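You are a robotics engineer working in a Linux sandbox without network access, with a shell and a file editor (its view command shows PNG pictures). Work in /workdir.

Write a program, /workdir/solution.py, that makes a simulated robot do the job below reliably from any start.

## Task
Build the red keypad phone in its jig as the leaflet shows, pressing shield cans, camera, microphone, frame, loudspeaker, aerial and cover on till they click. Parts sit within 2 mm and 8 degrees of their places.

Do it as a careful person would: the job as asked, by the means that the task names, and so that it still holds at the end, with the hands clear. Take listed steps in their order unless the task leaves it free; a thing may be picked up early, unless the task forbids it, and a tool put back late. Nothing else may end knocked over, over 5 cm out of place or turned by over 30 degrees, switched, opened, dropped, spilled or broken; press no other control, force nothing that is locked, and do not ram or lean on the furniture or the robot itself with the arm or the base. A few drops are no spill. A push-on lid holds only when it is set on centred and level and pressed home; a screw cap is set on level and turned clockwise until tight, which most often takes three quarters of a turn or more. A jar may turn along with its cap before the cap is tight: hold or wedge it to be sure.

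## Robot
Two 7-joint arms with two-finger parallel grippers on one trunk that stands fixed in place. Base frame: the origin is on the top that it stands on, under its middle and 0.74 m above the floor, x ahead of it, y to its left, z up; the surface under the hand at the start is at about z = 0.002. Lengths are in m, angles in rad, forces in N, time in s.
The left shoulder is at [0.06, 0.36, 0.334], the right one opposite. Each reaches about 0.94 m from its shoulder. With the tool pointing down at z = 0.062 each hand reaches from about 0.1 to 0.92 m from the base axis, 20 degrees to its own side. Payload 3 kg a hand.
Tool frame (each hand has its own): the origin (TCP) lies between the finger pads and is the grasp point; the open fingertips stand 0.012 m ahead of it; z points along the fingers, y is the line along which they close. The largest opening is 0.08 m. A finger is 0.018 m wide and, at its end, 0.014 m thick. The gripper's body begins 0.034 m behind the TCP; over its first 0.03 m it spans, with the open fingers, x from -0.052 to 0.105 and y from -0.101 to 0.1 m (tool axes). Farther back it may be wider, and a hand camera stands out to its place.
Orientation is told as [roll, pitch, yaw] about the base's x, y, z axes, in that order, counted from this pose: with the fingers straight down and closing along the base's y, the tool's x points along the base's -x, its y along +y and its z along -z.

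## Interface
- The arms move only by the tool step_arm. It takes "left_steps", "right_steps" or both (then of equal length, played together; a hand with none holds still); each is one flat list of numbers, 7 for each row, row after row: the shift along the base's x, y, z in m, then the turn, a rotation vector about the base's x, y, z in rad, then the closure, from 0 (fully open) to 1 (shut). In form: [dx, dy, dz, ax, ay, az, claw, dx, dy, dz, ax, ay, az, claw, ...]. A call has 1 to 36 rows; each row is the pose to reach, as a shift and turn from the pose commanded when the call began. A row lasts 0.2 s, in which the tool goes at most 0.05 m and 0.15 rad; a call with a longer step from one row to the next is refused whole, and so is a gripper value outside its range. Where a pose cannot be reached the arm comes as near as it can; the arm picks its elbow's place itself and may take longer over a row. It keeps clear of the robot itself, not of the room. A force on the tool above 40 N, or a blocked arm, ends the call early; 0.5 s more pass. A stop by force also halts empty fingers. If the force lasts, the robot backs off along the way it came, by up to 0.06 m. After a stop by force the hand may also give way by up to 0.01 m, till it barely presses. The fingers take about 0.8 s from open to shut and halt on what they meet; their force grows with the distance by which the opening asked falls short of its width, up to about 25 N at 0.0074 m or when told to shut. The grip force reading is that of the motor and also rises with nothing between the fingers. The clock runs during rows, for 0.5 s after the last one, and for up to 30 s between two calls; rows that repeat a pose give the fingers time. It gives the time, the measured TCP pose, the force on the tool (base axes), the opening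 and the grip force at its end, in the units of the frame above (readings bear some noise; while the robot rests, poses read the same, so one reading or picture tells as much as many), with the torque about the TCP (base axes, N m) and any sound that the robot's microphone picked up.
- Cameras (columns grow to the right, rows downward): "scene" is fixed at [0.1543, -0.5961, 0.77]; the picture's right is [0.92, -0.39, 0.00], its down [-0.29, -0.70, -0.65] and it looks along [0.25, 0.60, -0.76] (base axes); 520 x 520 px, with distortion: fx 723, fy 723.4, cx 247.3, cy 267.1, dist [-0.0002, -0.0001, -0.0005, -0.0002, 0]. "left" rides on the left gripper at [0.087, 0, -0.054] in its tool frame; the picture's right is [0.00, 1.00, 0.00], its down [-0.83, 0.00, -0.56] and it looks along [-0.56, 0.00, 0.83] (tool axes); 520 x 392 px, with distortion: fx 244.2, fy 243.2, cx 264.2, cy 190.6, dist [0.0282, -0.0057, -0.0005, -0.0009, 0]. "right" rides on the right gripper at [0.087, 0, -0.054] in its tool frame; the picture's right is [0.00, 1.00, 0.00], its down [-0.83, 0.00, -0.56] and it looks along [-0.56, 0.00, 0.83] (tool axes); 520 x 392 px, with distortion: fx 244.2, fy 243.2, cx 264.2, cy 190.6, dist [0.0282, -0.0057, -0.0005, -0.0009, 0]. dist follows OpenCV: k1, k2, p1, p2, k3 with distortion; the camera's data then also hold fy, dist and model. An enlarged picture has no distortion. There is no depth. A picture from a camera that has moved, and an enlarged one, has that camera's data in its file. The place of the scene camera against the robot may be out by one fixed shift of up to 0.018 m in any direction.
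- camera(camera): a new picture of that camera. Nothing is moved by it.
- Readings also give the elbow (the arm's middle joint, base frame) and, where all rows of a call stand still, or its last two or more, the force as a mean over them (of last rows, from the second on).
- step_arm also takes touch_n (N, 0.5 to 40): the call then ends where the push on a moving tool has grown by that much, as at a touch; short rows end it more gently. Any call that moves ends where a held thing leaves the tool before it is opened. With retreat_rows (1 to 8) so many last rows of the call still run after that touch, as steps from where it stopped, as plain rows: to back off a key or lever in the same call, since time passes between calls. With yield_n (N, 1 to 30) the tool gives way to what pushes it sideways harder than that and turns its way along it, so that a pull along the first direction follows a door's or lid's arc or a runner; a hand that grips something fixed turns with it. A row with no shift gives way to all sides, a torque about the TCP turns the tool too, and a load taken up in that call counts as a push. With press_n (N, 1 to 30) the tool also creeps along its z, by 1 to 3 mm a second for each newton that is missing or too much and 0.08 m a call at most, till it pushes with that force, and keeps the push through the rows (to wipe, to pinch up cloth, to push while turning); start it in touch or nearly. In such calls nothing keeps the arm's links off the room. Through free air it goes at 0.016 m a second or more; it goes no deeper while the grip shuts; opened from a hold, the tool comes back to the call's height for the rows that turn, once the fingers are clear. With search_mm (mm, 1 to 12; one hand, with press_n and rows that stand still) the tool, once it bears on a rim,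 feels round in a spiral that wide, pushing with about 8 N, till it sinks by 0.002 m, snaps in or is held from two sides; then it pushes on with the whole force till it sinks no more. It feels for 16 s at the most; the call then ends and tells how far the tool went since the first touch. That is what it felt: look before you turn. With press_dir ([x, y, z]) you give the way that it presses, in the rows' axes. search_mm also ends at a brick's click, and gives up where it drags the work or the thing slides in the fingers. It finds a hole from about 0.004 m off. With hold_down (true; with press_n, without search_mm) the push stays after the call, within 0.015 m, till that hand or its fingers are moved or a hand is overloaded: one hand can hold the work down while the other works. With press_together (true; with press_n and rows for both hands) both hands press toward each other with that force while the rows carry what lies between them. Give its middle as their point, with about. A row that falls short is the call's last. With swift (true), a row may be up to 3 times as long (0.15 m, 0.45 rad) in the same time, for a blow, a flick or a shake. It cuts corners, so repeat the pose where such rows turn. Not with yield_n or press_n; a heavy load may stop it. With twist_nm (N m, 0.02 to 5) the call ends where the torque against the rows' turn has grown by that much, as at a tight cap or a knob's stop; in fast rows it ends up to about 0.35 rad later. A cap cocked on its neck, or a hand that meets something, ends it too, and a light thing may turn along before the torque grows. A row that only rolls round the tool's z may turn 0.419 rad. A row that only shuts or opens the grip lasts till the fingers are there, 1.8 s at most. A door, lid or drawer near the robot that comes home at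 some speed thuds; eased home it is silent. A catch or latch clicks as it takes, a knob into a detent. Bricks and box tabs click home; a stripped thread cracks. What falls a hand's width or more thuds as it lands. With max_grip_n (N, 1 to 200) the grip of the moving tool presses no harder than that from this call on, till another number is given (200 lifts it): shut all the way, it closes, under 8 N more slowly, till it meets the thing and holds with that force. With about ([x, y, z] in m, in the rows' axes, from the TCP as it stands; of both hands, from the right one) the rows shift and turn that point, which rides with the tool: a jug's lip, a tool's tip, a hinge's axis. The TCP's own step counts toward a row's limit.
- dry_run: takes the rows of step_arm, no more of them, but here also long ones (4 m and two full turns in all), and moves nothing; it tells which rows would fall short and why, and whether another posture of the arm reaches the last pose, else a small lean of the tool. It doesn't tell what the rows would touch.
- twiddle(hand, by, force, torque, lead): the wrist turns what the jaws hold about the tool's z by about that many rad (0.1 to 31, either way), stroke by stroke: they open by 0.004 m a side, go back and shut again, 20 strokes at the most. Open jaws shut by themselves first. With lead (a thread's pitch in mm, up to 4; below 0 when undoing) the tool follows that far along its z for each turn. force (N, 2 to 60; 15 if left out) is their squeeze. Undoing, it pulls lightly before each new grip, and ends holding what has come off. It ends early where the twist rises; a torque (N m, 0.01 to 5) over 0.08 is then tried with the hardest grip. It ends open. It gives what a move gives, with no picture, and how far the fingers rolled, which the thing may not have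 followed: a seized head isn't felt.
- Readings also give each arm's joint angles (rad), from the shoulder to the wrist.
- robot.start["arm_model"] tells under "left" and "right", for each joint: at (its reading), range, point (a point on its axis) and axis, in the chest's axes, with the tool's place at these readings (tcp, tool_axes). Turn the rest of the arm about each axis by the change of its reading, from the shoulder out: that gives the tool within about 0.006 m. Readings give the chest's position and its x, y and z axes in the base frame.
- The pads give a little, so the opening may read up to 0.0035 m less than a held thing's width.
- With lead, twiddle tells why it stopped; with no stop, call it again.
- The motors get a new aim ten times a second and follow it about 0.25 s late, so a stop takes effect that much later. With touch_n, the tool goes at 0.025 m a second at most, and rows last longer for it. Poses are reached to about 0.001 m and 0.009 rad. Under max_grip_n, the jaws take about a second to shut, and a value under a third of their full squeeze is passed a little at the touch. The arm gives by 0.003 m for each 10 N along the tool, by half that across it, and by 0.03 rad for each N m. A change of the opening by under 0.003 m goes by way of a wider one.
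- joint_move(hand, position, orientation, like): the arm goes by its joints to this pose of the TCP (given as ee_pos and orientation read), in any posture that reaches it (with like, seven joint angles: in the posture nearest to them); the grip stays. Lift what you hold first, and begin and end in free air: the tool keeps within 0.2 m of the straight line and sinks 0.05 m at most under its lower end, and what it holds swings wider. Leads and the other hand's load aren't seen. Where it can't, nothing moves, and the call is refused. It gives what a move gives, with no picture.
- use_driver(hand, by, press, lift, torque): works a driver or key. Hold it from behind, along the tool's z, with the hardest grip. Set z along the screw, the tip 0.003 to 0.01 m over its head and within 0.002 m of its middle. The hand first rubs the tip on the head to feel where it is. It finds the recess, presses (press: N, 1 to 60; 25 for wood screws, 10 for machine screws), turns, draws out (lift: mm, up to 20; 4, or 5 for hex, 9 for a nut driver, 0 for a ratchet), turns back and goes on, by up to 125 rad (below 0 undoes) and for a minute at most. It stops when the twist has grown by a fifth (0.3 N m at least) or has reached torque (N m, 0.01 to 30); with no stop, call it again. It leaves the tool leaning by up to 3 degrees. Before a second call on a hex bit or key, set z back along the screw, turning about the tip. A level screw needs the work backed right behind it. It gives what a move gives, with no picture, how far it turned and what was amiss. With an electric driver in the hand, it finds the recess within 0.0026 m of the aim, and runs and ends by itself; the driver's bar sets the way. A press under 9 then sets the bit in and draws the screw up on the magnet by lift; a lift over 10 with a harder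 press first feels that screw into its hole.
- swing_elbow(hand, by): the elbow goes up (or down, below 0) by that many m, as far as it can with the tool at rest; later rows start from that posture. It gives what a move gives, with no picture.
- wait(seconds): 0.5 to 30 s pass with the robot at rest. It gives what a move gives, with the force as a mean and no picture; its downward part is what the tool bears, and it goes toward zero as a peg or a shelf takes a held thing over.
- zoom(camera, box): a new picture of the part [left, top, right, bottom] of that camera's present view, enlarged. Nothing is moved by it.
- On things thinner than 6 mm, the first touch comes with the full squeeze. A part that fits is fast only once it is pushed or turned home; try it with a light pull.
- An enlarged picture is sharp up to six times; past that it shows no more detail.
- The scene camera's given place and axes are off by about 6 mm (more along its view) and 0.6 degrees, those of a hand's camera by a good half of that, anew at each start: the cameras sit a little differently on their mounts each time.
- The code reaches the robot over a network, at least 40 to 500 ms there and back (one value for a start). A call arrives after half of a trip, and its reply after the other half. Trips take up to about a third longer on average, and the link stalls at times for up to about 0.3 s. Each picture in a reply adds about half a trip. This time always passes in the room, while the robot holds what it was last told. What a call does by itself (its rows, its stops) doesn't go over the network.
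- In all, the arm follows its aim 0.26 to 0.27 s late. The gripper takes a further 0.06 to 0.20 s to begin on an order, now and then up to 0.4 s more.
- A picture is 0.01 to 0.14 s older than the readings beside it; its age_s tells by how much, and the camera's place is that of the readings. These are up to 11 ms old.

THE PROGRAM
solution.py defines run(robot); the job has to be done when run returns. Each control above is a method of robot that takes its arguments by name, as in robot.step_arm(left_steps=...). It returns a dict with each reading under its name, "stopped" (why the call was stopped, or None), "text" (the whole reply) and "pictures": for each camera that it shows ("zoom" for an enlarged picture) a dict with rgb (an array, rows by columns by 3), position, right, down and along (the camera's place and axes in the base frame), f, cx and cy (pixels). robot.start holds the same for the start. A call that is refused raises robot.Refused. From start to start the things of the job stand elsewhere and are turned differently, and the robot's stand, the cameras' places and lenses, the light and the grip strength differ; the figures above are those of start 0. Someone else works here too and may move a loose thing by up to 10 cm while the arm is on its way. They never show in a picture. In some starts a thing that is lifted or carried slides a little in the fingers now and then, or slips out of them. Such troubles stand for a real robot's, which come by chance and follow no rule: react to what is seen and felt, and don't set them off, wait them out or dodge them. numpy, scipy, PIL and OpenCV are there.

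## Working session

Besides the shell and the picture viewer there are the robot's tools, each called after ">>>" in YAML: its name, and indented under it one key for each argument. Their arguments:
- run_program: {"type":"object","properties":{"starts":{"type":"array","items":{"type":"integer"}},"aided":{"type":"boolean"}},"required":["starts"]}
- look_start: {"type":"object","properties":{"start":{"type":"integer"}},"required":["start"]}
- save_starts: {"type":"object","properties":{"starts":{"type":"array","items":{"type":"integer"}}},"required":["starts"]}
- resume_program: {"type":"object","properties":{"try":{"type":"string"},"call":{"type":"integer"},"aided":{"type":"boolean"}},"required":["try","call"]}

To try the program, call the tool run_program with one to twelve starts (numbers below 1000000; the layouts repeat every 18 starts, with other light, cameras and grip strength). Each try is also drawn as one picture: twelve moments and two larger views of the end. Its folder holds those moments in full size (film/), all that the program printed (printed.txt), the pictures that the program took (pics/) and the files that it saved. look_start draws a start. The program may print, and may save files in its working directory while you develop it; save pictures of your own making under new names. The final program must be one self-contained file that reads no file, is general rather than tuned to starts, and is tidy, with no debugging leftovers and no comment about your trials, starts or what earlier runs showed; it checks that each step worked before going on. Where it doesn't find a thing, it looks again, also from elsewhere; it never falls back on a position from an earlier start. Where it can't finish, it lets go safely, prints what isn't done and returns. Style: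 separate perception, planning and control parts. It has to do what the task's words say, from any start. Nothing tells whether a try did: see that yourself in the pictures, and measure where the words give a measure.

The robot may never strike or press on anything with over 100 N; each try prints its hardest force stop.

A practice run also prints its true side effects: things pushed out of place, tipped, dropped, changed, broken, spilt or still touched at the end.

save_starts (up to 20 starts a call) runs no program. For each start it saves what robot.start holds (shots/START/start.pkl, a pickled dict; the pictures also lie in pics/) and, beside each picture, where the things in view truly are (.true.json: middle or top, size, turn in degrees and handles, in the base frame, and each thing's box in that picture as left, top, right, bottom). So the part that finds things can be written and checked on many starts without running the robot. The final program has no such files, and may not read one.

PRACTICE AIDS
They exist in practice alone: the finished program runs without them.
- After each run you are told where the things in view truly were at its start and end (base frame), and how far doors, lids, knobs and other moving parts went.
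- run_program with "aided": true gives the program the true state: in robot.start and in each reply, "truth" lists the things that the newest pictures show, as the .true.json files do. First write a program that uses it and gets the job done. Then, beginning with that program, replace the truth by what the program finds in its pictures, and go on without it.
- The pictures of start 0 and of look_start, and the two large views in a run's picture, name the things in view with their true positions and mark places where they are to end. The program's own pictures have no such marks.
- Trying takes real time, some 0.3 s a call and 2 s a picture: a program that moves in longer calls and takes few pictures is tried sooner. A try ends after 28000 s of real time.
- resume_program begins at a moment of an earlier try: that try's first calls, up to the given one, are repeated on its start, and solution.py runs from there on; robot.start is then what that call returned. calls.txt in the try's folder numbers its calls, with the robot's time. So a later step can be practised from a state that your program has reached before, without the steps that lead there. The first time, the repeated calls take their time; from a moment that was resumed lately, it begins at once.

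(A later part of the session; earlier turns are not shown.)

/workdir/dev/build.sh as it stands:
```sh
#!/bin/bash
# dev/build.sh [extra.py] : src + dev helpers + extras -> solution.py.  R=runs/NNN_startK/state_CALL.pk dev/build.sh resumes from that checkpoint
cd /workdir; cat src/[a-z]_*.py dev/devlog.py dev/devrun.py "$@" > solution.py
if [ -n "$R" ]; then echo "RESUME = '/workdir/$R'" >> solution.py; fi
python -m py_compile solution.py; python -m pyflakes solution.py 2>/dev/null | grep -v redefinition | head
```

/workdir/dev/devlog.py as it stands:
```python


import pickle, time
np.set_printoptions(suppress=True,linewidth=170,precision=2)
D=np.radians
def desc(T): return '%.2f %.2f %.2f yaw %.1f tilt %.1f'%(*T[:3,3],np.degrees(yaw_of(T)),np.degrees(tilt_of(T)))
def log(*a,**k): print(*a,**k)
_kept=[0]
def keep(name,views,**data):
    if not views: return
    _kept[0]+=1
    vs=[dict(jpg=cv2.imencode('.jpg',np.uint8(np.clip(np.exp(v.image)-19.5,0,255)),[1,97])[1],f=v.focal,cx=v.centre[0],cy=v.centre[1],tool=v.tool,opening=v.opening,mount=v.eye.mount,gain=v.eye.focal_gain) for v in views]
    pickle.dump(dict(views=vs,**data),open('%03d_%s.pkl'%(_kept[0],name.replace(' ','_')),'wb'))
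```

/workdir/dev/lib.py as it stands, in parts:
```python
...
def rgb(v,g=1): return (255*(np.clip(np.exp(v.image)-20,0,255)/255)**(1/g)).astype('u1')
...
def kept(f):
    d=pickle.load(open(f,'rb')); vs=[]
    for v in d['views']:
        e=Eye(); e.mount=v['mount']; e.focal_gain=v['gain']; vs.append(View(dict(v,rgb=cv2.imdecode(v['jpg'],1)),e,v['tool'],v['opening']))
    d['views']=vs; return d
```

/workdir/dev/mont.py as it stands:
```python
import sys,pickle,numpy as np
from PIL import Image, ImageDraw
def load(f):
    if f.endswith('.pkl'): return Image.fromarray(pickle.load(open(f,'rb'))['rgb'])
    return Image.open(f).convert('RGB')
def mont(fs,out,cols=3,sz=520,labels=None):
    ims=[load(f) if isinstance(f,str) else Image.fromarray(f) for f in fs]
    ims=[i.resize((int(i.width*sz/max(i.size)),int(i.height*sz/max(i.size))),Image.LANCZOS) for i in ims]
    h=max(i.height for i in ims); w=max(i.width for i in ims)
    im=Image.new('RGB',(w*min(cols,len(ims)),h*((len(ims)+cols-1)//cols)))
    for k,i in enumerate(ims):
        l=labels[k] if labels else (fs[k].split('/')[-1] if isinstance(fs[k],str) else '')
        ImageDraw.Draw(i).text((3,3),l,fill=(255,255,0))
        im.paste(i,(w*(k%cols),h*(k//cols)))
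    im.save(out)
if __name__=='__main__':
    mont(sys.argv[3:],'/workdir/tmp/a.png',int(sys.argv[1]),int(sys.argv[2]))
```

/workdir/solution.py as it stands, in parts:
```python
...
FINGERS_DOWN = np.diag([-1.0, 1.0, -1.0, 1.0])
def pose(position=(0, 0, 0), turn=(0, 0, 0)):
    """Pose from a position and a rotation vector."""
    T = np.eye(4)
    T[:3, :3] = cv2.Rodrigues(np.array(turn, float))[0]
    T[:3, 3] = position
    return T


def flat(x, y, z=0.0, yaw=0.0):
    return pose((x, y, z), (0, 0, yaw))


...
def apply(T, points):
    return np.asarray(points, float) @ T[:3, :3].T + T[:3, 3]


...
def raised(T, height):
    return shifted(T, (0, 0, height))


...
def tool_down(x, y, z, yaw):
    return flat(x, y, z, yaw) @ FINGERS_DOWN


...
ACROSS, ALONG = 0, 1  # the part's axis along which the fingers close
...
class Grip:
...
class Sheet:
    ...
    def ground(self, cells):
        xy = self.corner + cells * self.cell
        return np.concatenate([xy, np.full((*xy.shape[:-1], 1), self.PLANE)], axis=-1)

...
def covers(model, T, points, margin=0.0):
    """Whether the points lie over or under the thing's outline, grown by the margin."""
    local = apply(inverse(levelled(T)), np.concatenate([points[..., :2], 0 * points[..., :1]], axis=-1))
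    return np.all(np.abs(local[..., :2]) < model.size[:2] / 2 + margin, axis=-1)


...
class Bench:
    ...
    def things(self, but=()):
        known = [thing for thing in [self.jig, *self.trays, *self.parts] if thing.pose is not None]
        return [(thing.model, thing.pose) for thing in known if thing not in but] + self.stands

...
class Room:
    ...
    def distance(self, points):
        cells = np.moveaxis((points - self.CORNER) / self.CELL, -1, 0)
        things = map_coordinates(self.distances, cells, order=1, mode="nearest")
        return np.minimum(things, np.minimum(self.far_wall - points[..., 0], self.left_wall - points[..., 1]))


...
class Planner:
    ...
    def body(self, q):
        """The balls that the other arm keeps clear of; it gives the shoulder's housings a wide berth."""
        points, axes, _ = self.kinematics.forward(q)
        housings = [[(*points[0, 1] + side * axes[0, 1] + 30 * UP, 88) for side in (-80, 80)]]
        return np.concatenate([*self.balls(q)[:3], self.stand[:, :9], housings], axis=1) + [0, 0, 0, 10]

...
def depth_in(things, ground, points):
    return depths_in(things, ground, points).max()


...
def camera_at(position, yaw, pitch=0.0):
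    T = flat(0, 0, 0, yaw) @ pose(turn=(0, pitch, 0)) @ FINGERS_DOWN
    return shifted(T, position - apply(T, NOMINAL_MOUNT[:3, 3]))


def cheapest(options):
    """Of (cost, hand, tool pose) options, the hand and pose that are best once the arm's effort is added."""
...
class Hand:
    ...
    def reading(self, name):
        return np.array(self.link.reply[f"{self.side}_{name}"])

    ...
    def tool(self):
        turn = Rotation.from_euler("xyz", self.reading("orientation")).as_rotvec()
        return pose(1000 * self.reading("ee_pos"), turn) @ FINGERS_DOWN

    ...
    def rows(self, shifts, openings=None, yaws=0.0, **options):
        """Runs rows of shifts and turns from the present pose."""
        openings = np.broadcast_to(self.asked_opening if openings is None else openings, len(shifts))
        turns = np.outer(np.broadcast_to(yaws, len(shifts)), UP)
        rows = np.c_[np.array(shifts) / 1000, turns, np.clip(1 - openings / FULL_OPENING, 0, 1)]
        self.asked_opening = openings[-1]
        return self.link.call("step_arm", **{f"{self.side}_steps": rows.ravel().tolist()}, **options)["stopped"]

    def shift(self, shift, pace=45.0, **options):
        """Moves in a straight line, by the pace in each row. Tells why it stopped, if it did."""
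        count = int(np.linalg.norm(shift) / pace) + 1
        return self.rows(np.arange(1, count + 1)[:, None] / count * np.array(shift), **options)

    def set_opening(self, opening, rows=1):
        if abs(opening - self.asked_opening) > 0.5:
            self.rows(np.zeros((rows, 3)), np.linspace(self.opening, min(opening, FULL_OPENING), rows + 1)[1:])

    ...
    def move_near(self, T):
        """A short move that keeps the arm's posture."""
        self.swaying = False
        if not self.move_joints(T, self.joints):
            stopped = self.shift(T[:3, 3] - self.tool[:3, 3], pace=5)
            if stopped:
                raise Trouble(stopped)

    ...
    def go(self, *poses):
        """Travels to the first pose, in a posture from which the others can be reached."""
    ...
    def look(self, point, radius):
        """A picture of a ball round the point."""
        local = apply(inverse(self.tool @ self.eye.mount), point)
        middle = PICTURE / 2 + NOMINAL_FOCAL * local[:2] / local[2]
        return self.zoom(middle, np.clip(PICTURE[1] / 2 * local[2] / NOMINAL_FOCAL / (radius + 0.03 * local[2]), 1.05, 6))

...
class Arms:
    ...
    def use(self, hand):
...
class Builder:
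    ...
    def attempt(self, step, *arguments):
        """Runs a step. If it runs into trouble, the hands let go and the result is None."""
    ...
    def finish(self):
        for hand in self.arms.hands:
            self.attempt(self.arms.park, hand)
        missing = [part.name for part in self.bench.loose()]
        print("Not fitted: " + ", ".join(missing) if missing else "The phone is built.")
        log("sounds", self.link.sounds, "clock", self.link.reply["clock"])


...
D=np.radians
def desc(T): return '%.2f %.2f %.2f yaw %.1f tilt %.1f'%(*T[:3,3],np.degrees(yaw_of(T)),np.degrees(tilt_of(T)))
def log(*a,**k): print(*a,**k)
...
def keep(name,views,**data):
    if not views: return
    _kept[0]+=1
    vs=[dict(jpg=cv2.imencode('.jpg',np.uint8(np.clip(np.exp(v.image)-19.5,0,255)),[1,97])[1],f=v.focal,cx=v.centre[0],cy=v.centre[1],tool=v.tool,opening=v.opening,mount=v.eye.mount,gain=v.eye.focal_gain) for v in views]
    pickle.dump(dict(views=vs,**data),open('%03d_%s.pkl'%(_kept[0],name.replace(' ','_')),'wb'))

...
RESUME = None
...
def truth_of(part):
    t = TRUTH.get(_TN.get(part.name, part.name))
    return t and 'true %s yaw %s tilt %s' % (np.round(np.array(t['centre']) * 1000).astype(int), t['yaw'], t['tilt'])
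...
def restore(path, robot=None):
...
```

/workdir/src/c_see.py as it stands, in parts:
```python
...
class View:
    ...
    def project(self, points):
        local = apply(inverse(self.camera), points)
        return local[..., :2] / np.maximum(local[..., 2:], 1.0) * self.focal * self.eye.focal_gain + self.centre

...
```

View /workdir/tmp/a.png

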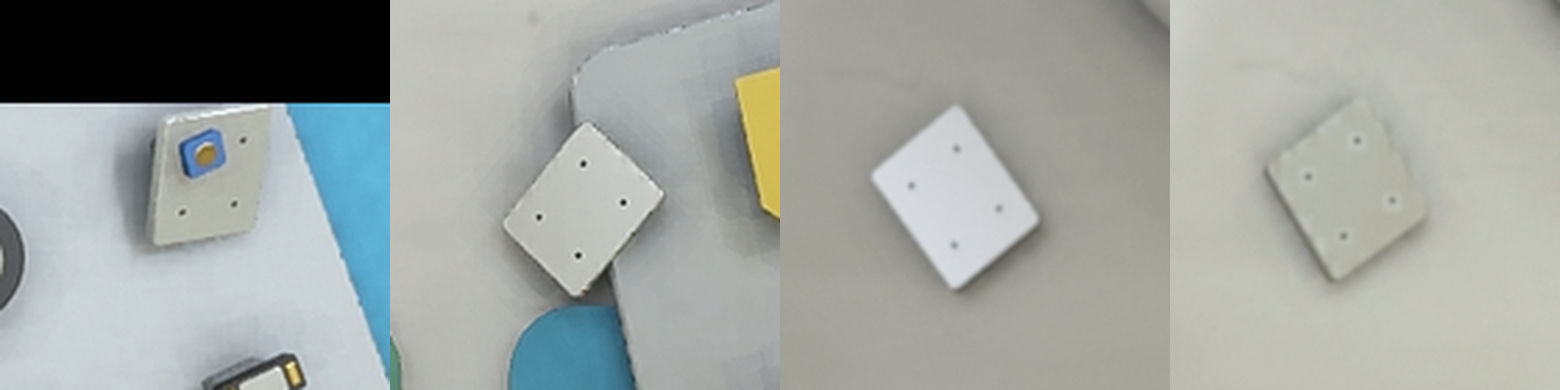

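```bash
cd /workdir && ls runs/041_start8/*.pk | head -3; cat > dev/x1.py <<'EOF'

def run(robot):
    b = restore(RESUME, robot); bench = b.bench
    P = {p.name: p for p in bench.parts}
    hand = b.arms.use(b.arms.hands[1])
    # free spot with the most room
    bare = bench.ground.blue_mat & (b.room.distance(bench.ground.points) > 15)
    for m, T in bench.things(): bare &= ~covers(m, T, bench.ground.points, 3)
    d = distance_transform_edt(bare) * 2.5
    d[bench.ground.points[..., 1] > 100] = 0
    i = np.unravel_index(d.argmax(), d.shape); spot = bench.ground.points[i]; log('spot', spot, d.max())
    for lean in (30, 45, 60, 75, -25, -35, -50):
        opts = [(0, hand, flat(*spot[:2], 110, yaw) @ pose(turn=(0, D(lean), 0)) @ FINGERS_DOWN) for yaw in np.arange(12) * np.pi / 6]
        opts = [o for o in opts if depth_in(bench.things(), bench.ground, apply(o[2], np.mgrid[-40:40:9j, -100:100:21j, -40:-39].reshape(3, -1).T if lean > 0 else np.mgrid[60:110:6j, -25:25:6j, -40:-39].reshape(3, -1).T) * [1, 1, 0] + [0, 0, 3]) < 0] or opts
        c = cheapest(opts)
        if not c: log('no pose', lean); continue
        try:
            hand.go(c[1]); hand.set_opening(20)
            hand.move_near(raised(c[1], -35))
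            s = hand.shift((0, 0, -75), pace=3, touch_n=2)
            log('lean', lean, 'yaw %.0f' % np.degrees(hand.yaw), 'TCP z %.1f' % hand.tool[2, 3], 'F', hand.reading('contact_force'), 'torque', hand.tool[:3, :3].T @ hand.reading('torque'), s, hand.tool[:2, 3])
            hand.shift((0, 0, 110 - hand.tool[2, 3]), pace=15)
        except Trouble as t: log(t)
    for name in ('SIM card', 'microphone', 'earpiece'):
        part = P[name]
        for k in range(4):
            log('==', name, k, truth_of(part))
            if name == 'SIM card' and k: part.grips = [[Grip(ALONG, -1.2, squeeze=2)], [Grip(ACROSS, -3, squeeze=2)], [Grip(ALONG, -1.2, squeeze=1.2)]][k - 1]
            b.attempt(b.move, part, True)
            log('  after', truth_of(part), desc(part.pose))
    b.finish()
EOF
R=runs/041_start8/$(basename $(ls runs/041_start8/*.pk | head -1)) dev/build.sh dev/x1.py; tail -2 solution.py
```

```text
runs/041_start8/state_0116.pk
runs/041_start8/state_0145.pk
runs/041_start8/state_0186.pk
    b.finish()
RESUME = '/workdir/runs/041_start8/state_0116.pk'
```

>>> resume_program:
  try: "041_start8"
  call: 116
  aided: true

```text
start 8: the program ran to its end; ended at 663 s after 367 calls; force stops 2, the hardest at 40 N; side effects: none; picture: runs/042_start8/film.png
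truly, at the start (base frame, m): front shell middle [0.418, 0.218, 0.006], turned -159.0 degrees; keypad middle [0.249, 0.145, 0.015], turned -77.0 degrees; display middle [0.235, 0.223, 0.015], turned -84.0 degrees; earpiece middle [0.322, -0.087, 0.015], turned -89.0 degrees; circuit board middle [0.221, 0.304, 0.015], turned -78.0 degrees; vibration motor middle [0.277, -0.179, 0.015], turned -89.0 degrees; earphone jack middle [0.277, -0.223, 0.016], turned -89.0 degrees; torch module middle [0.228, -0.085, 0.016], turned -89.0 degrees; sim card middle [0.229, -0.211, 0.013], turned -89.0 degrees; phone battery middle [0.429, -0.207, 0.006], turned -78.0 degrees; large shield can middle [0.189, 0.149, 0.007], turned -142.0 degrees; small shield can middle [0.323, -0.18, 0.012], turned -89.0 degrees; phone camera middle [0.323, -0.222, 0.016], turned -89.0 degrees; inner frame middle [0.446, -0.096, 0.005], turned 7.0 degrees; round loudspeaker middle [0.277, -0.129, 0.016], turned -89.0 degrees; aerial middle [0.229, -0.147, 0.015], turned -89.0 degrees
truly, at the end (base frame, m): front shell middle [0.418, 0.219, 0.006], turned -159.0 degrees; keypad middle [0.249, 0.145, 0.015], turned -77.0 degrees; display middle [0.235, 0.223, 0.015], turned -84.0 degrees; earpiece middle [0.434, 0.065, 0.004], turned -90.0 degrees; circuit board middle [0.221, 0.304, 0.015], turned -78.0 degrees; vibration motor middle [0.277, -0.179, 0.015], turned -89.0 degrees; earphone jack middle [0.277, -0.223, 0.016], turned -89.0 degrees; torch module middle [0.228, -0.085, 0.016], turned -89.0 degrees; sim card middle [0.435, 0.02, 0.002], turned -91.0 degrees; phone battery middle [0.429, -0.207, 0.006], turned -78.0 degrees; large shield can middle [0.189, 0.149, 0.007], turned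 -142.0 degrees; small shield can middle [0.323, -0.18, 0.012], turned -89.0 degrees; phone camera middle [0.323, -0.222, 0.016], turned -89.0 degrees; inner frame middle [0.446, -0.096, 0.005], turned 7.0 degrees; round loudspeaker middle [0.277, -0.129, 0.016], turned -89.0 degrees; aerial middle [0.229, -0.147, 0.015], turned -89.0 degrees
0.0 tilt 1.5
== earpiece 1 true [375  94   4] yaw 0.0 tilt 0
  plan earpiece 375.18 95.12 2.33 yaw 0.0 tilt 1.5 aside ('right', 0, 'cost 3.0 open 20 turn 0', '0.00 4.80 12.91 yaw 90.0 tilt 0.0')
   steep ['0.63'] 0.02 -0.64 -0.00 yaw 0.3 tilt 1.5
   found 375.29 94.44 2.52 yaw 0.1 tilt 0.5 sup 0.75 like 0.85
  plan earpiece 375.59 94.89 2.00 yaw 0.5 tilt 0.0 aside ('right', 0, 'cost 2.6 open 21 turn 0', '0.00 0.00 12.50 yaw 90.0 tilt 0.0')
   before grip [-0.3   0.19 -0.  ] sup 0.94 F -0.1
   held [0.19 0.01 0.09] [-0.29  0.08  0.18] sup 0.86 w 14.30
    low 1 floor 37
   held [0.   0.01 0.  ] [ 0.16 -0.06 -0.08] sup 0.85 w 14.30
   release at [0.   0.   0.31] F -0.5
  after true [435  65   4] yaw -90.0 tilt 0 435.45 65.28 2.21 yaw -90.0 tilt 0.0
== earpiece 2 true [435  65   4] yaw -90.0 tilt 0
  plan earpiece 435.45 65.28 2.21 yaw -90.0 tilt 0.0 aside ('right', 0, 'cost 2.7 open 21 turn 0', '0.00 0.00 12.35 yaw 90.0 tilt 0.0')
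   steep ['0.57'] 0.01 -0.60 -0.00 yaw 179.9 tilt 0.0
   found 434.76 65.22 2.71 yaw -90.0 tilt 0.3 sup 0.82 like 0.86
  plan earpiece 435.37 65.11 2.00 yaw -90.1 tilt 0.0 aside ('right', 0, 'cost 2.7 open 21 turn 0', '0.00 0.00 12.50 yaw 90.0 tilt 0.0')
   before grip [-0.16  0.14  0.  ] sup 0.90 F -0.6
   held [0.18 0.01 0.47] [-0.25 -0.18 -0.69] sup 0.86 w 14.30
    low 1 floor 37
   held [-0.01  0.02 -0.02] [-0.1  0.2  0.2] sup 0.86 w 14.30
   release at [0.   0.   0.62] F 0.2
  after true [375  94   4] yaw 0.0 tilt 0 375.08 94.86 2.32 yaw -0.1 tilt 0.0
== earpiece 3 true [375  94   4] yaw 0.0 tilt 0
  plan earpiece 375.08 94.86 2.32 yaw -0.1 tilt 0.0 aside ('right', 0, 'cost 2.8 open 21 turn 0', '0.00 0.00 12.24 yaw 90.0 tilt 0.0')
   steep ['0.66'] -0.01 -0.45 -0.00 yaw -0.2 tilt 0.0
   found 375.08 94.32 2.69 yaw -0.3 tilt 0.7 sup 0.85 like 0.87
  plan earpiece 375.10 94.94 2.00 yaw -0.1 tilt 0.0 aside ('right', 0, 'cost 2.7 open 21 turn 0', '0.00 0.00 12.50 yaw 90.0 tilt 0.0')
   before grip [0.09 0.23 0.  ] sup 0.93 F -0.2
   held [0.03 0.   0.05] [-0.2  -0.2  -0.12] sup 0.88 w 14.10
    low 1 floor 36
   held [0.01 0.01 0.01] [ 0.2  -0.16 -0.25] sup 0.86 w 14.10
   release at [0.   0.   0.31] F 0.2
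  after true [434  65   4] yaw -90.0 tilt 0 435.10 65.16 1.91 yaw -90.0 tilt 0.0
Not fitted: front shell, earpiece, display, keypad, circuit board, small shield can, large shield can, microphone, camera, inner frame, aerial, vibration motor, loudspeaker, SIM card, torch, earphone jack, battery, back cover
sounds [] clock 662.5
```

```bash
cd /workdir && awk '/== earpiece/{exit} {print}' runs/042_start8/printed.txt | grep -v "steep\|    low" | cut -c1-190
```

```text
spot [457.5  92.5   2. ] 64.85560885536424
      stopped stopped in row 21 (right hand): the force on the tool changed by as much as was asked; the commanded pose now lies on the row's line, as far along as the tool got at call 123 s
lean 30 yaw 60 TCP z 19.4 F [ 0.1 -0.4  0.2] torque [-0.01  0.   -0.02] stopped in row 21 (right hand): the force on the tool changed by as much as was asked; the commanded pose now lies on 
      stopped stopped in row 15 (right hand): the force on the tool changed by as much as was asked; the commanded pose now lies on the row's line, as far along as the tool got at call 127 s
lean 45 yaw 60 TCP z 36.0 F [-0.2 -0.3 -0.1] torque [ 0.04 -0.01 -0.  ] stopped in row 15 (right hand): the force on the tool changed by as much as was asked; the commanded pose now lies on 
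      stopped stopped in row 17 (right hand): the force on the tool changed by as much as was asked; the commanded pose now lies on the row's line, as far along as the tool got at call 131 s
lean 60 yaw 90 TCP z 31.9 F [ 0.  -0.3 -0.3] torque [ 0.01 -0.06  0.  ] stopped in row 17 (right hand): the force on the tool changed by as much as was asked; the commanded pose now lies on 
      stopped stopped in row 12 (right hand): the force on the tool changed by as much as was asked; the commanded pose now lies on the row's line, as far along as the tool got at call 135 s
lean 75 yaw 120 TCP z 44.9 F [ 0.  -0.6  0.8] torque [-0.01 -0.07  0.02] stopped in row 12 (right hand): the force on the tool changed by as much as was asked; the commanded pose now lies on
      stopped stopped in row 10 (right hand): the force on the tool changed by as much as was asked; the commanded pose now lies on the row's line, as far along as the tool got at call 140 s
lean -25 yaw -150 TCP z 50.4 F [0.  0.3 0.5] torque [0.02 0.01 0.01] stopped in row 10 (right hand): the force on the tool changed by as much as was asked; the commanded pose now lies on the
      stopped stopped in row 20 (right hand): the force on the tool changed by as much as was asked; the commanded pose now lies on the row's line, as far along as the tool got at call 144 s
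lean -35 yaw -120 TCP z 23.4 F [0.8 0.4 0.7] torque [-0.05  0.05  0.06] stopped in row 20 (right hand): the force on the tool changed by as much as was asked; the commanded pose now lies on 
      stopped stopped in row 13 (right hand): the force on the tool changed by as much as was asked; the commanded pose now lies on the row's line, as far along as the tool got at call 148 s
lean -50 yaw -120 TCP z 43.3 F [0.1 0.2 0.7] torque [-0.    0.08 -0.01] stopped in row 13 (right hand): the force on the tool changed by as much as was asked; the commanded pose now lies on 
== SIM card 0 true [ 229 -211   13] yaw -89.0 tilt 0
  plan SIM card 229.66 -212.16 13.10 yaw -89.7 tilt 0.0 aside ('right', 1, 'cost 3.1 open 30 turn 0', '0.00 0.00 11.10 yaw 0.0 tilt 0.0')
   found 229.57 -211.41 13.72 yaw -89.7 tilt 2.1 sup 0.86 like 0.98
  plan SIM card 229.44 -211.65 13.10 yaw -89.5 tilt 0.0 aside ('right', 1, 'cost 3.1 open 30 turn 0', '0.00 0.00 11.10 yaw 0.0 tilt 0.0')
   before grip [-0.54  0.29 -0.  ] sup 0.71 F -0.6
   held [-0.01  0.3   0.49] [ 0.17  0.4  -2.16] sup 0.67 w 24.30
refused it found no way there; nothing moved
   held [ 0.03 -0.03 -0.46] [ 0.12 -0.48  2.11] sup 0.66 w 24.30
   release at [-0.   -0.    1.92] F 0.7
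  after true [360 110   2] yaw 0.0 tilt 0 359.67 110.09 4.22 yaw -0.1 tilt 0.0
== SIM card 1 true [360 110   2] yaw 0.0 tilt 0
  plan SIM card 359.67 110.09 4.22 yaw -0.1 tilt 0.0 aside ('right', 1, 'cost 1.6 open 30 turn 0', '0.00 0.00 11.10 yaw 180.0 tilt 0.0')
   found 359.40 109.78 2.55 yaw 0.1 tilt 1.2 sup 0.84 like 0.95
  plan SIM card 359.01 109.75 2.00 yaw -0.0 tilt 0.0 aside ('right', 1, 'cost 1.5 open 30 turn 0', '0.00 0.00 12.00 yaw 180.0 tilt 0.0')
   before grip [ 0.45 -0.05  0.  ] sup 0.73 F 0.4
   held [ 0.01 -0.15  0.41] [-0.67  2.83  0.42] sup 0.68 w 24.40
   held [-0.02  0.07 -0.07] [-0.26  0.28  0.59] sup 0.67 w 24.40
   release at [0.   0.   0.63] F -0.3
  after true [435  20   2] yaw -91.0 tilt 0 435.34 20.25 2.63 yaw -90.0 tilt 3.0
== SIM card 2 true [435  20   2] yaw -91.0 tilt 0
  plan SIM card 435.34 20.25 2.63 yaw -90.0 tilt 3.0 aside ('right', 0, 'cost 3.7 open 21 turn 0', '-0.64 0.00 11.43 yaw 90.0 tilt 3.0')
   found 435.40 19.73 2.64 yaw -91.2 tilt 1.8 sup 0.90 like 0.95
  plan SIM card 435.59 19.66 2.00 yaw -91.1 tilt 0.0 aside ('right', 0, 'cost 2.0 open 20 turn 0', '0.00 0.00 12.00 yaw 90.0 tilt 0.0')
      stopped stopped (right hand): the force on the tool passed its limit at 40 N (the readings are from after the stop); the commanded pose is now the measured one at call 244 joint_move
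stopped (right hand): the force on the tool passed its limit at 40 N (the readings are from after the stop); the commanded pose is now the measured one
  after true [435  20   2] yaw -91.0 tilt 0 435.59 19.66 2.00 yaw -91.1 tilt 0.0
== SIM card 3 true [435  20   2] yaw -91.0 tilt 0
  plan SIM card 435.59 19.66 2.00 yaw -91.1 tilt 0.0 aside ('right', 1, 'cost 1.5 open 30 turn 0', '0.00 0.00 12.00 yaw 180.0 tilt 0.0')
   found 435.26 19.72 2.59 yaw -91.2 tilt 1.4 sup 0.87 like 0.98
  plan SIM card 435.36 20.04 2.00 yaw -91.3 tilt 0.0 aside ('right', 1, 'cost 1.5 open 30 turn 0', '0.00 0.00 12.00 yaw 180.0 tilt 0.0')
      stopped stopped (right hand): the force on the tool passed its limit at 40 N (the readings are from after the stop); the commanded pose is now the measured one at call 257 joint_move
stopped (right hand): the force on the tool passed its limit at 40 N (the readings are from after the stop); the commanded pose is now the measured one
  after true [435  20   2] yaw -91.0 tilt 0 435.36 20.04 2.00 yaw -91.3 tilt 0.0
== microphone 0 None
  plan microphone 276.31 -84.26 13.10 yaw -89.9 tilt 0.0 aside ('right', 0, 'cost 3.2 open 12 turn 0', '0.00 5.00 12.30 yaw 90.0 tilt 0.0')
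   found 276.44 -82.87 13.17 yaw -89.8 tilt 0.7 sup 0.89 like 0.89
  plan microphone 276.53 -82.95 13.10 yaw -89.7 tilt 0.0 aside ('right', 0, 'cost 3.2 open 12 turn 0', '0.00 5.00 12.30 yaw 90.0 tilt 0.0')
   before grip [-0.19  0.34 -0.  ] sup 0.91 F -0.4
   held [-0.04  0.01  0.09] [-2.68  0.31  0.52] sup 0.78 w 6.10
   held [-0.08  0.01  0.02] [-0.4   0.72  1.95] sup 0.74 w 6.10
   release at [ 0.   -0.    0.59] F -0.1
  after true [359  95   3] yaw -92.0 tilt 0 360.14 94.85 2.37 yaw -90.0 tilt 3.0
== microphone 1 true [359  95   3] yaw -92.0 tilt 0
  plan microphone 360.14 94.85 2.37 yaw -90.0 tilt 3.0 aside ('right', 0, 'cost 4.0 open 12 turn 0', '0.00 -5.00 12.52 yaw 90.0 tilt 0.0')
   found 359.36 94.60 2.71 yaw -93.5 tilt 3.4 sup 0.83 like 0.83
  plan microphone 360.00 94.83 2.00 yaw -91.5 tilt 0.0 aside ('right', 0, 'cost 4.0 open 12 turn 0', '0.00 -5.00 12.50 yaw 90.0 tilt 0.0')
   before grip [-0.02  0.05  0.  ] sup 0.82 F 0.4
   held [-0.25  0.    0.16] [-0.83  0.13  0.16] sup 0.79 w 6.50
   held [-0.    0.01 -0.01] [0.03 0.46 0.09] sup 0.77 w 6.50
   release at [ 0.   -0.    0.37] F 0.8
  after true [359 140   4] yaw -90.0 tilt 0 360.31 140.04 2.17 yaw -90.0 tilt 0.2
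== microphone 2 true [359 140   4] yaw -90.0 tilt 0
  plan microphone 360.31 140.04 2.17 yaw -90.0 tilt 0.2 aside ('right', 0, 'cost 3.9 open 12 turn 0', '0.00 -5.00 12.50 yaw 90.0 tilt 0.0')
   found 359.51 140.02 2.49 yaw -90.1 tilt 1.3 sup 0.82 like 0.81
  plan microphone 359.95 139.95 2.00 yaw -90.0 tilt 0.0 aside ('right', 0, 'cost 3.9 open 12 turn 0', '0.00 -5.00 12.50 yaw 90.0 tilt 0.0')
   before grip [-0.25  0.18 -0.  ] sup 0.83 F 0.2
   held [0.04 0.01 0.  ] [-0.5   0.06 -0.15] sup 0.77 w 6.40
   held [0.04 0.01 0.01] [-0.31 -0.01 -1.01] sup 0.77 w 6.40
   release at [0.   0.   0.36] F -1.2
  after true [359  95   4] yaw -89.0 tilt 0 360.01 95.15 2.37 yaw -90.0 tilt 0.0
== microphone 3 true [359  95   4] yaw -89.0 tilt 0
  plan microphone 360.01 95.15 2.37 yaw -90.0 tilt 0.0 aside ('right', 0, 'cost 3.1 open 12 turn 0', '0.00 -5.00 12.30 yaw 90.0 tilt 0.0')
   found 359.37 95.19 1.93 yaw -87.9 tilt 2.4 sup 0.85 like 0.85
  plan microphone 359.36 95.03 2.00 yaw -89.4 tilt 0.0 aside ('right', 0, 'cost 3.9 open 12 turn 0', '0.00 -5.00 12.50 yaw 90.0 tilt 0.0')
   before grip [-0.22  0.35  0.  ] sup 0.80 F 0.6
   held [-0.15  0.01  0.15] [-1.01  0.26  0.6 ] sup 0.79 w 6.50
   held [-0.    0.01 -0.02] [0.18 0.21 0.03] sup 0.76 w 6.50
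   release at [-0.    0.    0.39] F 0.5
  after true [359 140   4] yaw -90.0 tilt 0 360.01 139.88 2.70 yaw -89.8 tilt 0.3
```

```bash
cd /workdir && ls runs/042_start8/film; python dev/mont.py 3 520 $(ls runs/042_start8/film/* | head -5) start0/pics/000_scene.png
```

```text
00_0s.png
01_24s.png
02_70s.png
03_92s.png
04_121s.png
05_151s.png
06_212s.png
07_270s.png
08_336s.png
09_417s.png
10_571s.png
11_663s.png
```

View /workdir/tmp/a.png

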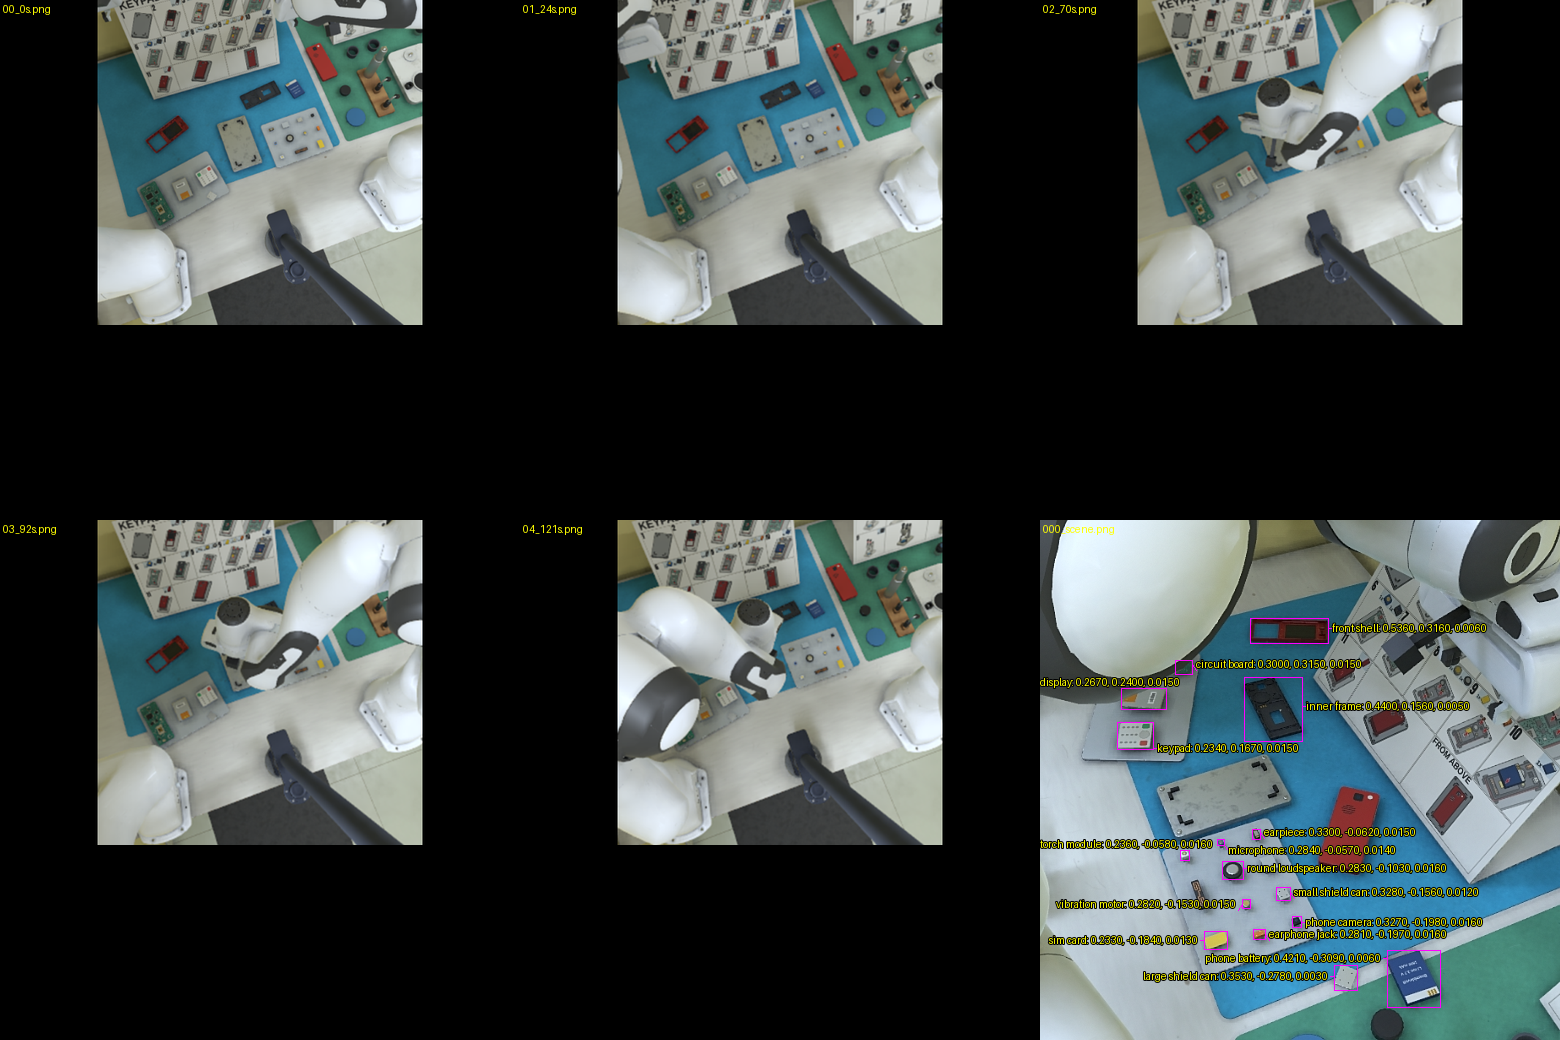

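```bash
cd /workdir && ls runs/041_start8/*.pk | tail -1; cat > dev/x1.py <<'EOF'

def run(robot):
    b = restore(RESUME, robot); bench = b.bench
    L, Rh = b.arms.hands
    hand = b.arms.use(Rh)
    hand.go(tool_down(330, 0, 200, 0))
    L.planner.other = Rh.planner.body(Rh.joints)
    for k, (pos, yaw, pitch) in enumerate([((330, 330, 300), -np.pi / 2, -0.75)]):
        try:
            L.go(camera_at(np.array(pos), yaw, pitch)); Rh.planner.other = L.planner.body(L.joints)
            for y2 in (0, np.pi / 4, np.pi / 2, -np.pi / 2):
                hand.go(tool_down(330, 0, 200, y2))
                L.swaying = True
                keep('hand', [L.look(np.array([330, 0, 260.]), 130)], T=hand.tool)
        except Trouble as t: log(t)
    hand = b.arms.use(Rh)
    spot = np.array([430, 60.])
    for lean, yaw in ((40, 90), (50, 90), (60, 90), (70, 90), (80, 90), (-25, -90), (-35, -90), (-45, -90), (-55, -90), (-65, -90)):
        T = flat(*spot, 110, D(yaw)) @ pose(turn=(0, D(lean), 0)) @ FINGERS_DOWN
        try:
            hand.go(T); hand.set_opening(20)
            hand.move_near(raised(T, -110 + max(30, abs(lean))))
            for k in range(3):
                s = hand.shift((0, 0, 5 - hand.tool[2, 3]), pace=2, touch_n=4)
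                log('lean', lean, 'yaw %.0f' % np.degrees(hand.yaw), 'TCP z %.1f' % hand.tool[2, 3], 'F', hand.reading('contact_force'))
                hand.rows(np.zeros((10, 3)), press_n=4, press_dir=[0, 0, -1])
                F = hand.reading('contact_force'); Mq = hand.tool[:3, :3].T @ hand.reading('torque'); 
                log('     pressed TCP z %.1f' % hand.tool[2, 3], 'F', F, 'lever', 1000 * Mq / F[2])
                if F[2] > 2: break
            hand.shift((0, 0, 110 - hand.tool[2, 3]), pace=15)
        except Trouble as t: log(t)
    b.finish()
EOF
R=$(ls runs/041_start8/*.pk | tail -1) dev/build.sh dev/x1.py; tail -1 solution.py
```

```text
runs/041_start8/state_0858.pk
RESUME = '/workdir/runs/041_start8/state_0858.pk'
```

```bash
cd /workdir && sed -i 's/spot = np.array(\[430, 60.\])/spot = np.array([412, 72.])/' dev/x1.py && R=runs/041_start8/state_0116.pk dev/build.sh dev/x1.py; tail -1 solution.py
```

```text
RESUME = '/workdir/runs/041_start8/state_0116.pk'
```

>>> resume_program:
  try: "041_start8"
  call: 116
  aided: true

```text
start 8: the program crashed; ended at 244 s after 41 calls; force stops 0; side effects: none; picture: runs/043_start8/film.png
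truly, at the start (base frame, m): front shell middle [0.418, 0.218, 0.006], turned -159.0 degrees; keypad middle [0.249, 0.145, 0.015], turned -77.0 degrees; display middle [0.235, 0.223, 0.015], turned -84.0 degrees; earpiece middle [0.322, -0.087, 0.015], turned -89.0 degrees; circuit board middle [0.221, 0.304, 0.015], turned -78.0 degrees; vibration motor middle [0.277, -0.179, 0.015], turned -89.0 degrees; earphone jack middle [0.277, -0.223, 0.016], turned -89.0 degrees; torch module middle [0.228, -0.085, 0.016], turned -89.0 degrees; sim card middle [0.229, -0.211, 0.013], turned -89.0 degrees; phone battery middle [0.429, -0.207, 0.006], turned -78.0 degrees; large shield can middle [0.189, 0.149, 0.007], turned -142.0 degrees; small shield can middle [0.323, -0.18, 0.012], turned -89.0 degrees; phone camera middle [0.323, -0.222, 0.016], turned -89.0 degrees; inner frame middle [0.446, -0.096, 0.005], turned 7.0 degrees; round loudspeaker middle [0.277, -0.129, 0.016], turned -89.0 degrees; aerial middle [0.229, -0.147, 0.015], turned -89.0 degrees
truly, at the end (base frame, m): front shell middle [0.418, 0.22, 0.006], turned -158.0 degrees; keypad middle [0.249, 0.145, 0.015], turned -77.0 degrees; display middle [0.235, 0.223, 0.015], turned -84.0 degrees; earpiece middle [0.322, -0.087, 0.015], turned -89.0 degrees; circuit board middle [0.221, 0.304, 0.015], turned -78.0 degrees; vibration motor middle [0.277, -0.179, 0.015], turned -89.0 degrees; earphone jack middle [0.277, -0.223, 0.016], turned -89.0 degrees; torch module middle [0.228, -0.085, 0.016], turned -89.0 degrees; sim card middle [0.229, -0.211, 0.013], turned -89.0 degrees; phone battery middle [0.429, -0.207, 0.006], turned -78.0 degrees; large shield can middle [0.189, 0.149, 0.007],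 turned -142.0 degrees; small shield can middle [0.323, -0.18, 0.012], turned -89.0 degrees; phone camera middle [0.323, -0.222, 0.016], turned -89.0 degrees; microphone middle [0.276, -0.083, 0.014], turned -89.0 degrees; inner frame middle [0.446, -0.096, 0.005], turned 7.0 degrees; round loudspeaker middle [0.277, -0.129, 0.016], turned -89.0 degrees
d in row 11 (right hand): the force on the tool changed by as much as was asked; the commanded pose now lies on the row's line, as far along as the tool got at call 137 step_arm
lean 40 yaw 90 TCP z 23.0 F [-0.1  0.1  0.1]
     pressed TCP z 21.8 F [0.2 0.  2.8] lever [-24.19  21.45 -15.59]
      stopped stopped in row 16 (right hand): the force on the tool changed by as much as was asked; the commanded pose now lies on the row's line, as far along as the tool got at call 142 step_arm
lean 50 yaw 90 TCP z 22.2 F [0.6 0.8 0.2]
     pressed TCP z 21.6 F [-0.1  0.8  4.5] lever [-20.81   4.49 -14.44]
      stopped stopped in row 20 (right hand): the force on the tool changed by as much as was asked; the commanded pose now lies on the row's line, as far along as the tool got at call 147 step_arm
lean 60 yaw 90 TCP z 24.6 F [-0.1  0.2  0.4]
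     pressed TCP z 24.2 F [-0.4 -1.3  2.8] lever [ -8.4  -71.46 -28.14]
      stopped stopped in row 20 (right hand): the force on the tool changed by as much as was asked; the commanded pose now lies on the row's line, as far along as the tool got at call 152 step_arm
lean 70 yaw 90 TCP z 35.4 F [ 0.1 -0.4  2. ]
     pressed TCP z 35.0 F [-1.2 -1.3  3.5] lever [  2.04 -54.29   5.3 ]
Traceback (most recent call last):
  File "solution.py", line 2425, in run
    s = hand.shift((0, 0, 5 - hand.tool[2, 3]), pace=2, touch_n=4)
  File "solution.py", line 1794, in shift
    return self.rows(np.arange(1, count + 1)[:, None] / count * np.array(shift), **options)
           ~~~~~~~~~^^^^^^^^^^^^^^^^^^^^^^^^^^^^^^^^^^^^^^^^^^^^^^^^^^^^^^^^^^^^^^^^^^^^^^^
  File "solution.py", line 1789, in rows
    return self.link.call("step_arm", **{f"{self.side}_steps": rows.ravel().tolist()}, **options)["stopped"]
           ~~~~~~~~~~~~~~^^^^^^^^^^^^^^^^^^^^^^^^^^^^^^^^^^^^^^^^^^^^^^^^^^^^^^^^^^^^^^^^^^^^^^^^
  File "solution.py", line 2351, in _counted
    r = _call(self, control, **a); _calls[0] += 1
  File "solution.py", line 1737, in call
    reply = getattr(self.robot, control)(**arguments)
Refused: steps must be a list of 7 to 252 entries
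```

```bash
cd /workdir && head -8 runs/043_start8/printed.txt | cut -c1-200; cat > tmp/v.py <<'EOF'
exec(open('/workdir/dev/lib.py').read())
ims=[]
for f in sorted(glob.glob('runs/043_start8/*hand.pkl')):
    d=kept(f); v=d['views'][0]; im=rgb(v,1.2).copy()
    for p,c in (((0,0,0),(255,0,0)),((-52,0,-34),(255,0,255)),((-51,0,-44),(255,0,255)),((105,0,-34),(0,255,0)),((105,0,-64),(0,255,0)),((32,0,-37),(0,255,255)),((-32,0,-37),(0,255,255))):
        u=v.project(apply(d['T'],p)).astype(int); cv2.circle(im,tuple(map(int,u)),3,c,-1)
    ims.append(im[::-1,::-1].copy())
mont(ims,'tmp/a.png',2,640)
EOF
python tmp/v.py
```

```text
      stopped stopped in row 11 (right hand): the force on the tool changed by as much as was asked; the commanded pose now lies on the row's line, as far along as the tool got at call 137 step_arm
lean 40 yaw 90 TCP z 23.0 F [-0.1  0.1  0.1]
     pressed TCP z 21.8 F [0.2 0.  2.8] lever [-24.19  21.45 -15.59]
      stopped stopped in row 16 (right hand): the force on the tool changed by as much as was asked; the commanded pose now lies on the row's line, as far along as the tool got at call 142 step_arm
lean 50 yaw 90 TCP z 22.2 F [0.6 0.8 0.2]
     pressed TCP z 21.6 F [-0.1  0.8  4.5] lever [-20.81   4.49 -14.44]
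      stopped stopped in row 20 (right hand): the force on the tool changed by as much as was asked; the commanded pose now lies on the row's line, as far along as the tool got at call 147 step_arm
lean 60 yaw 90 TCP z 24.6 F [-0.1  0.2  0.4]
```

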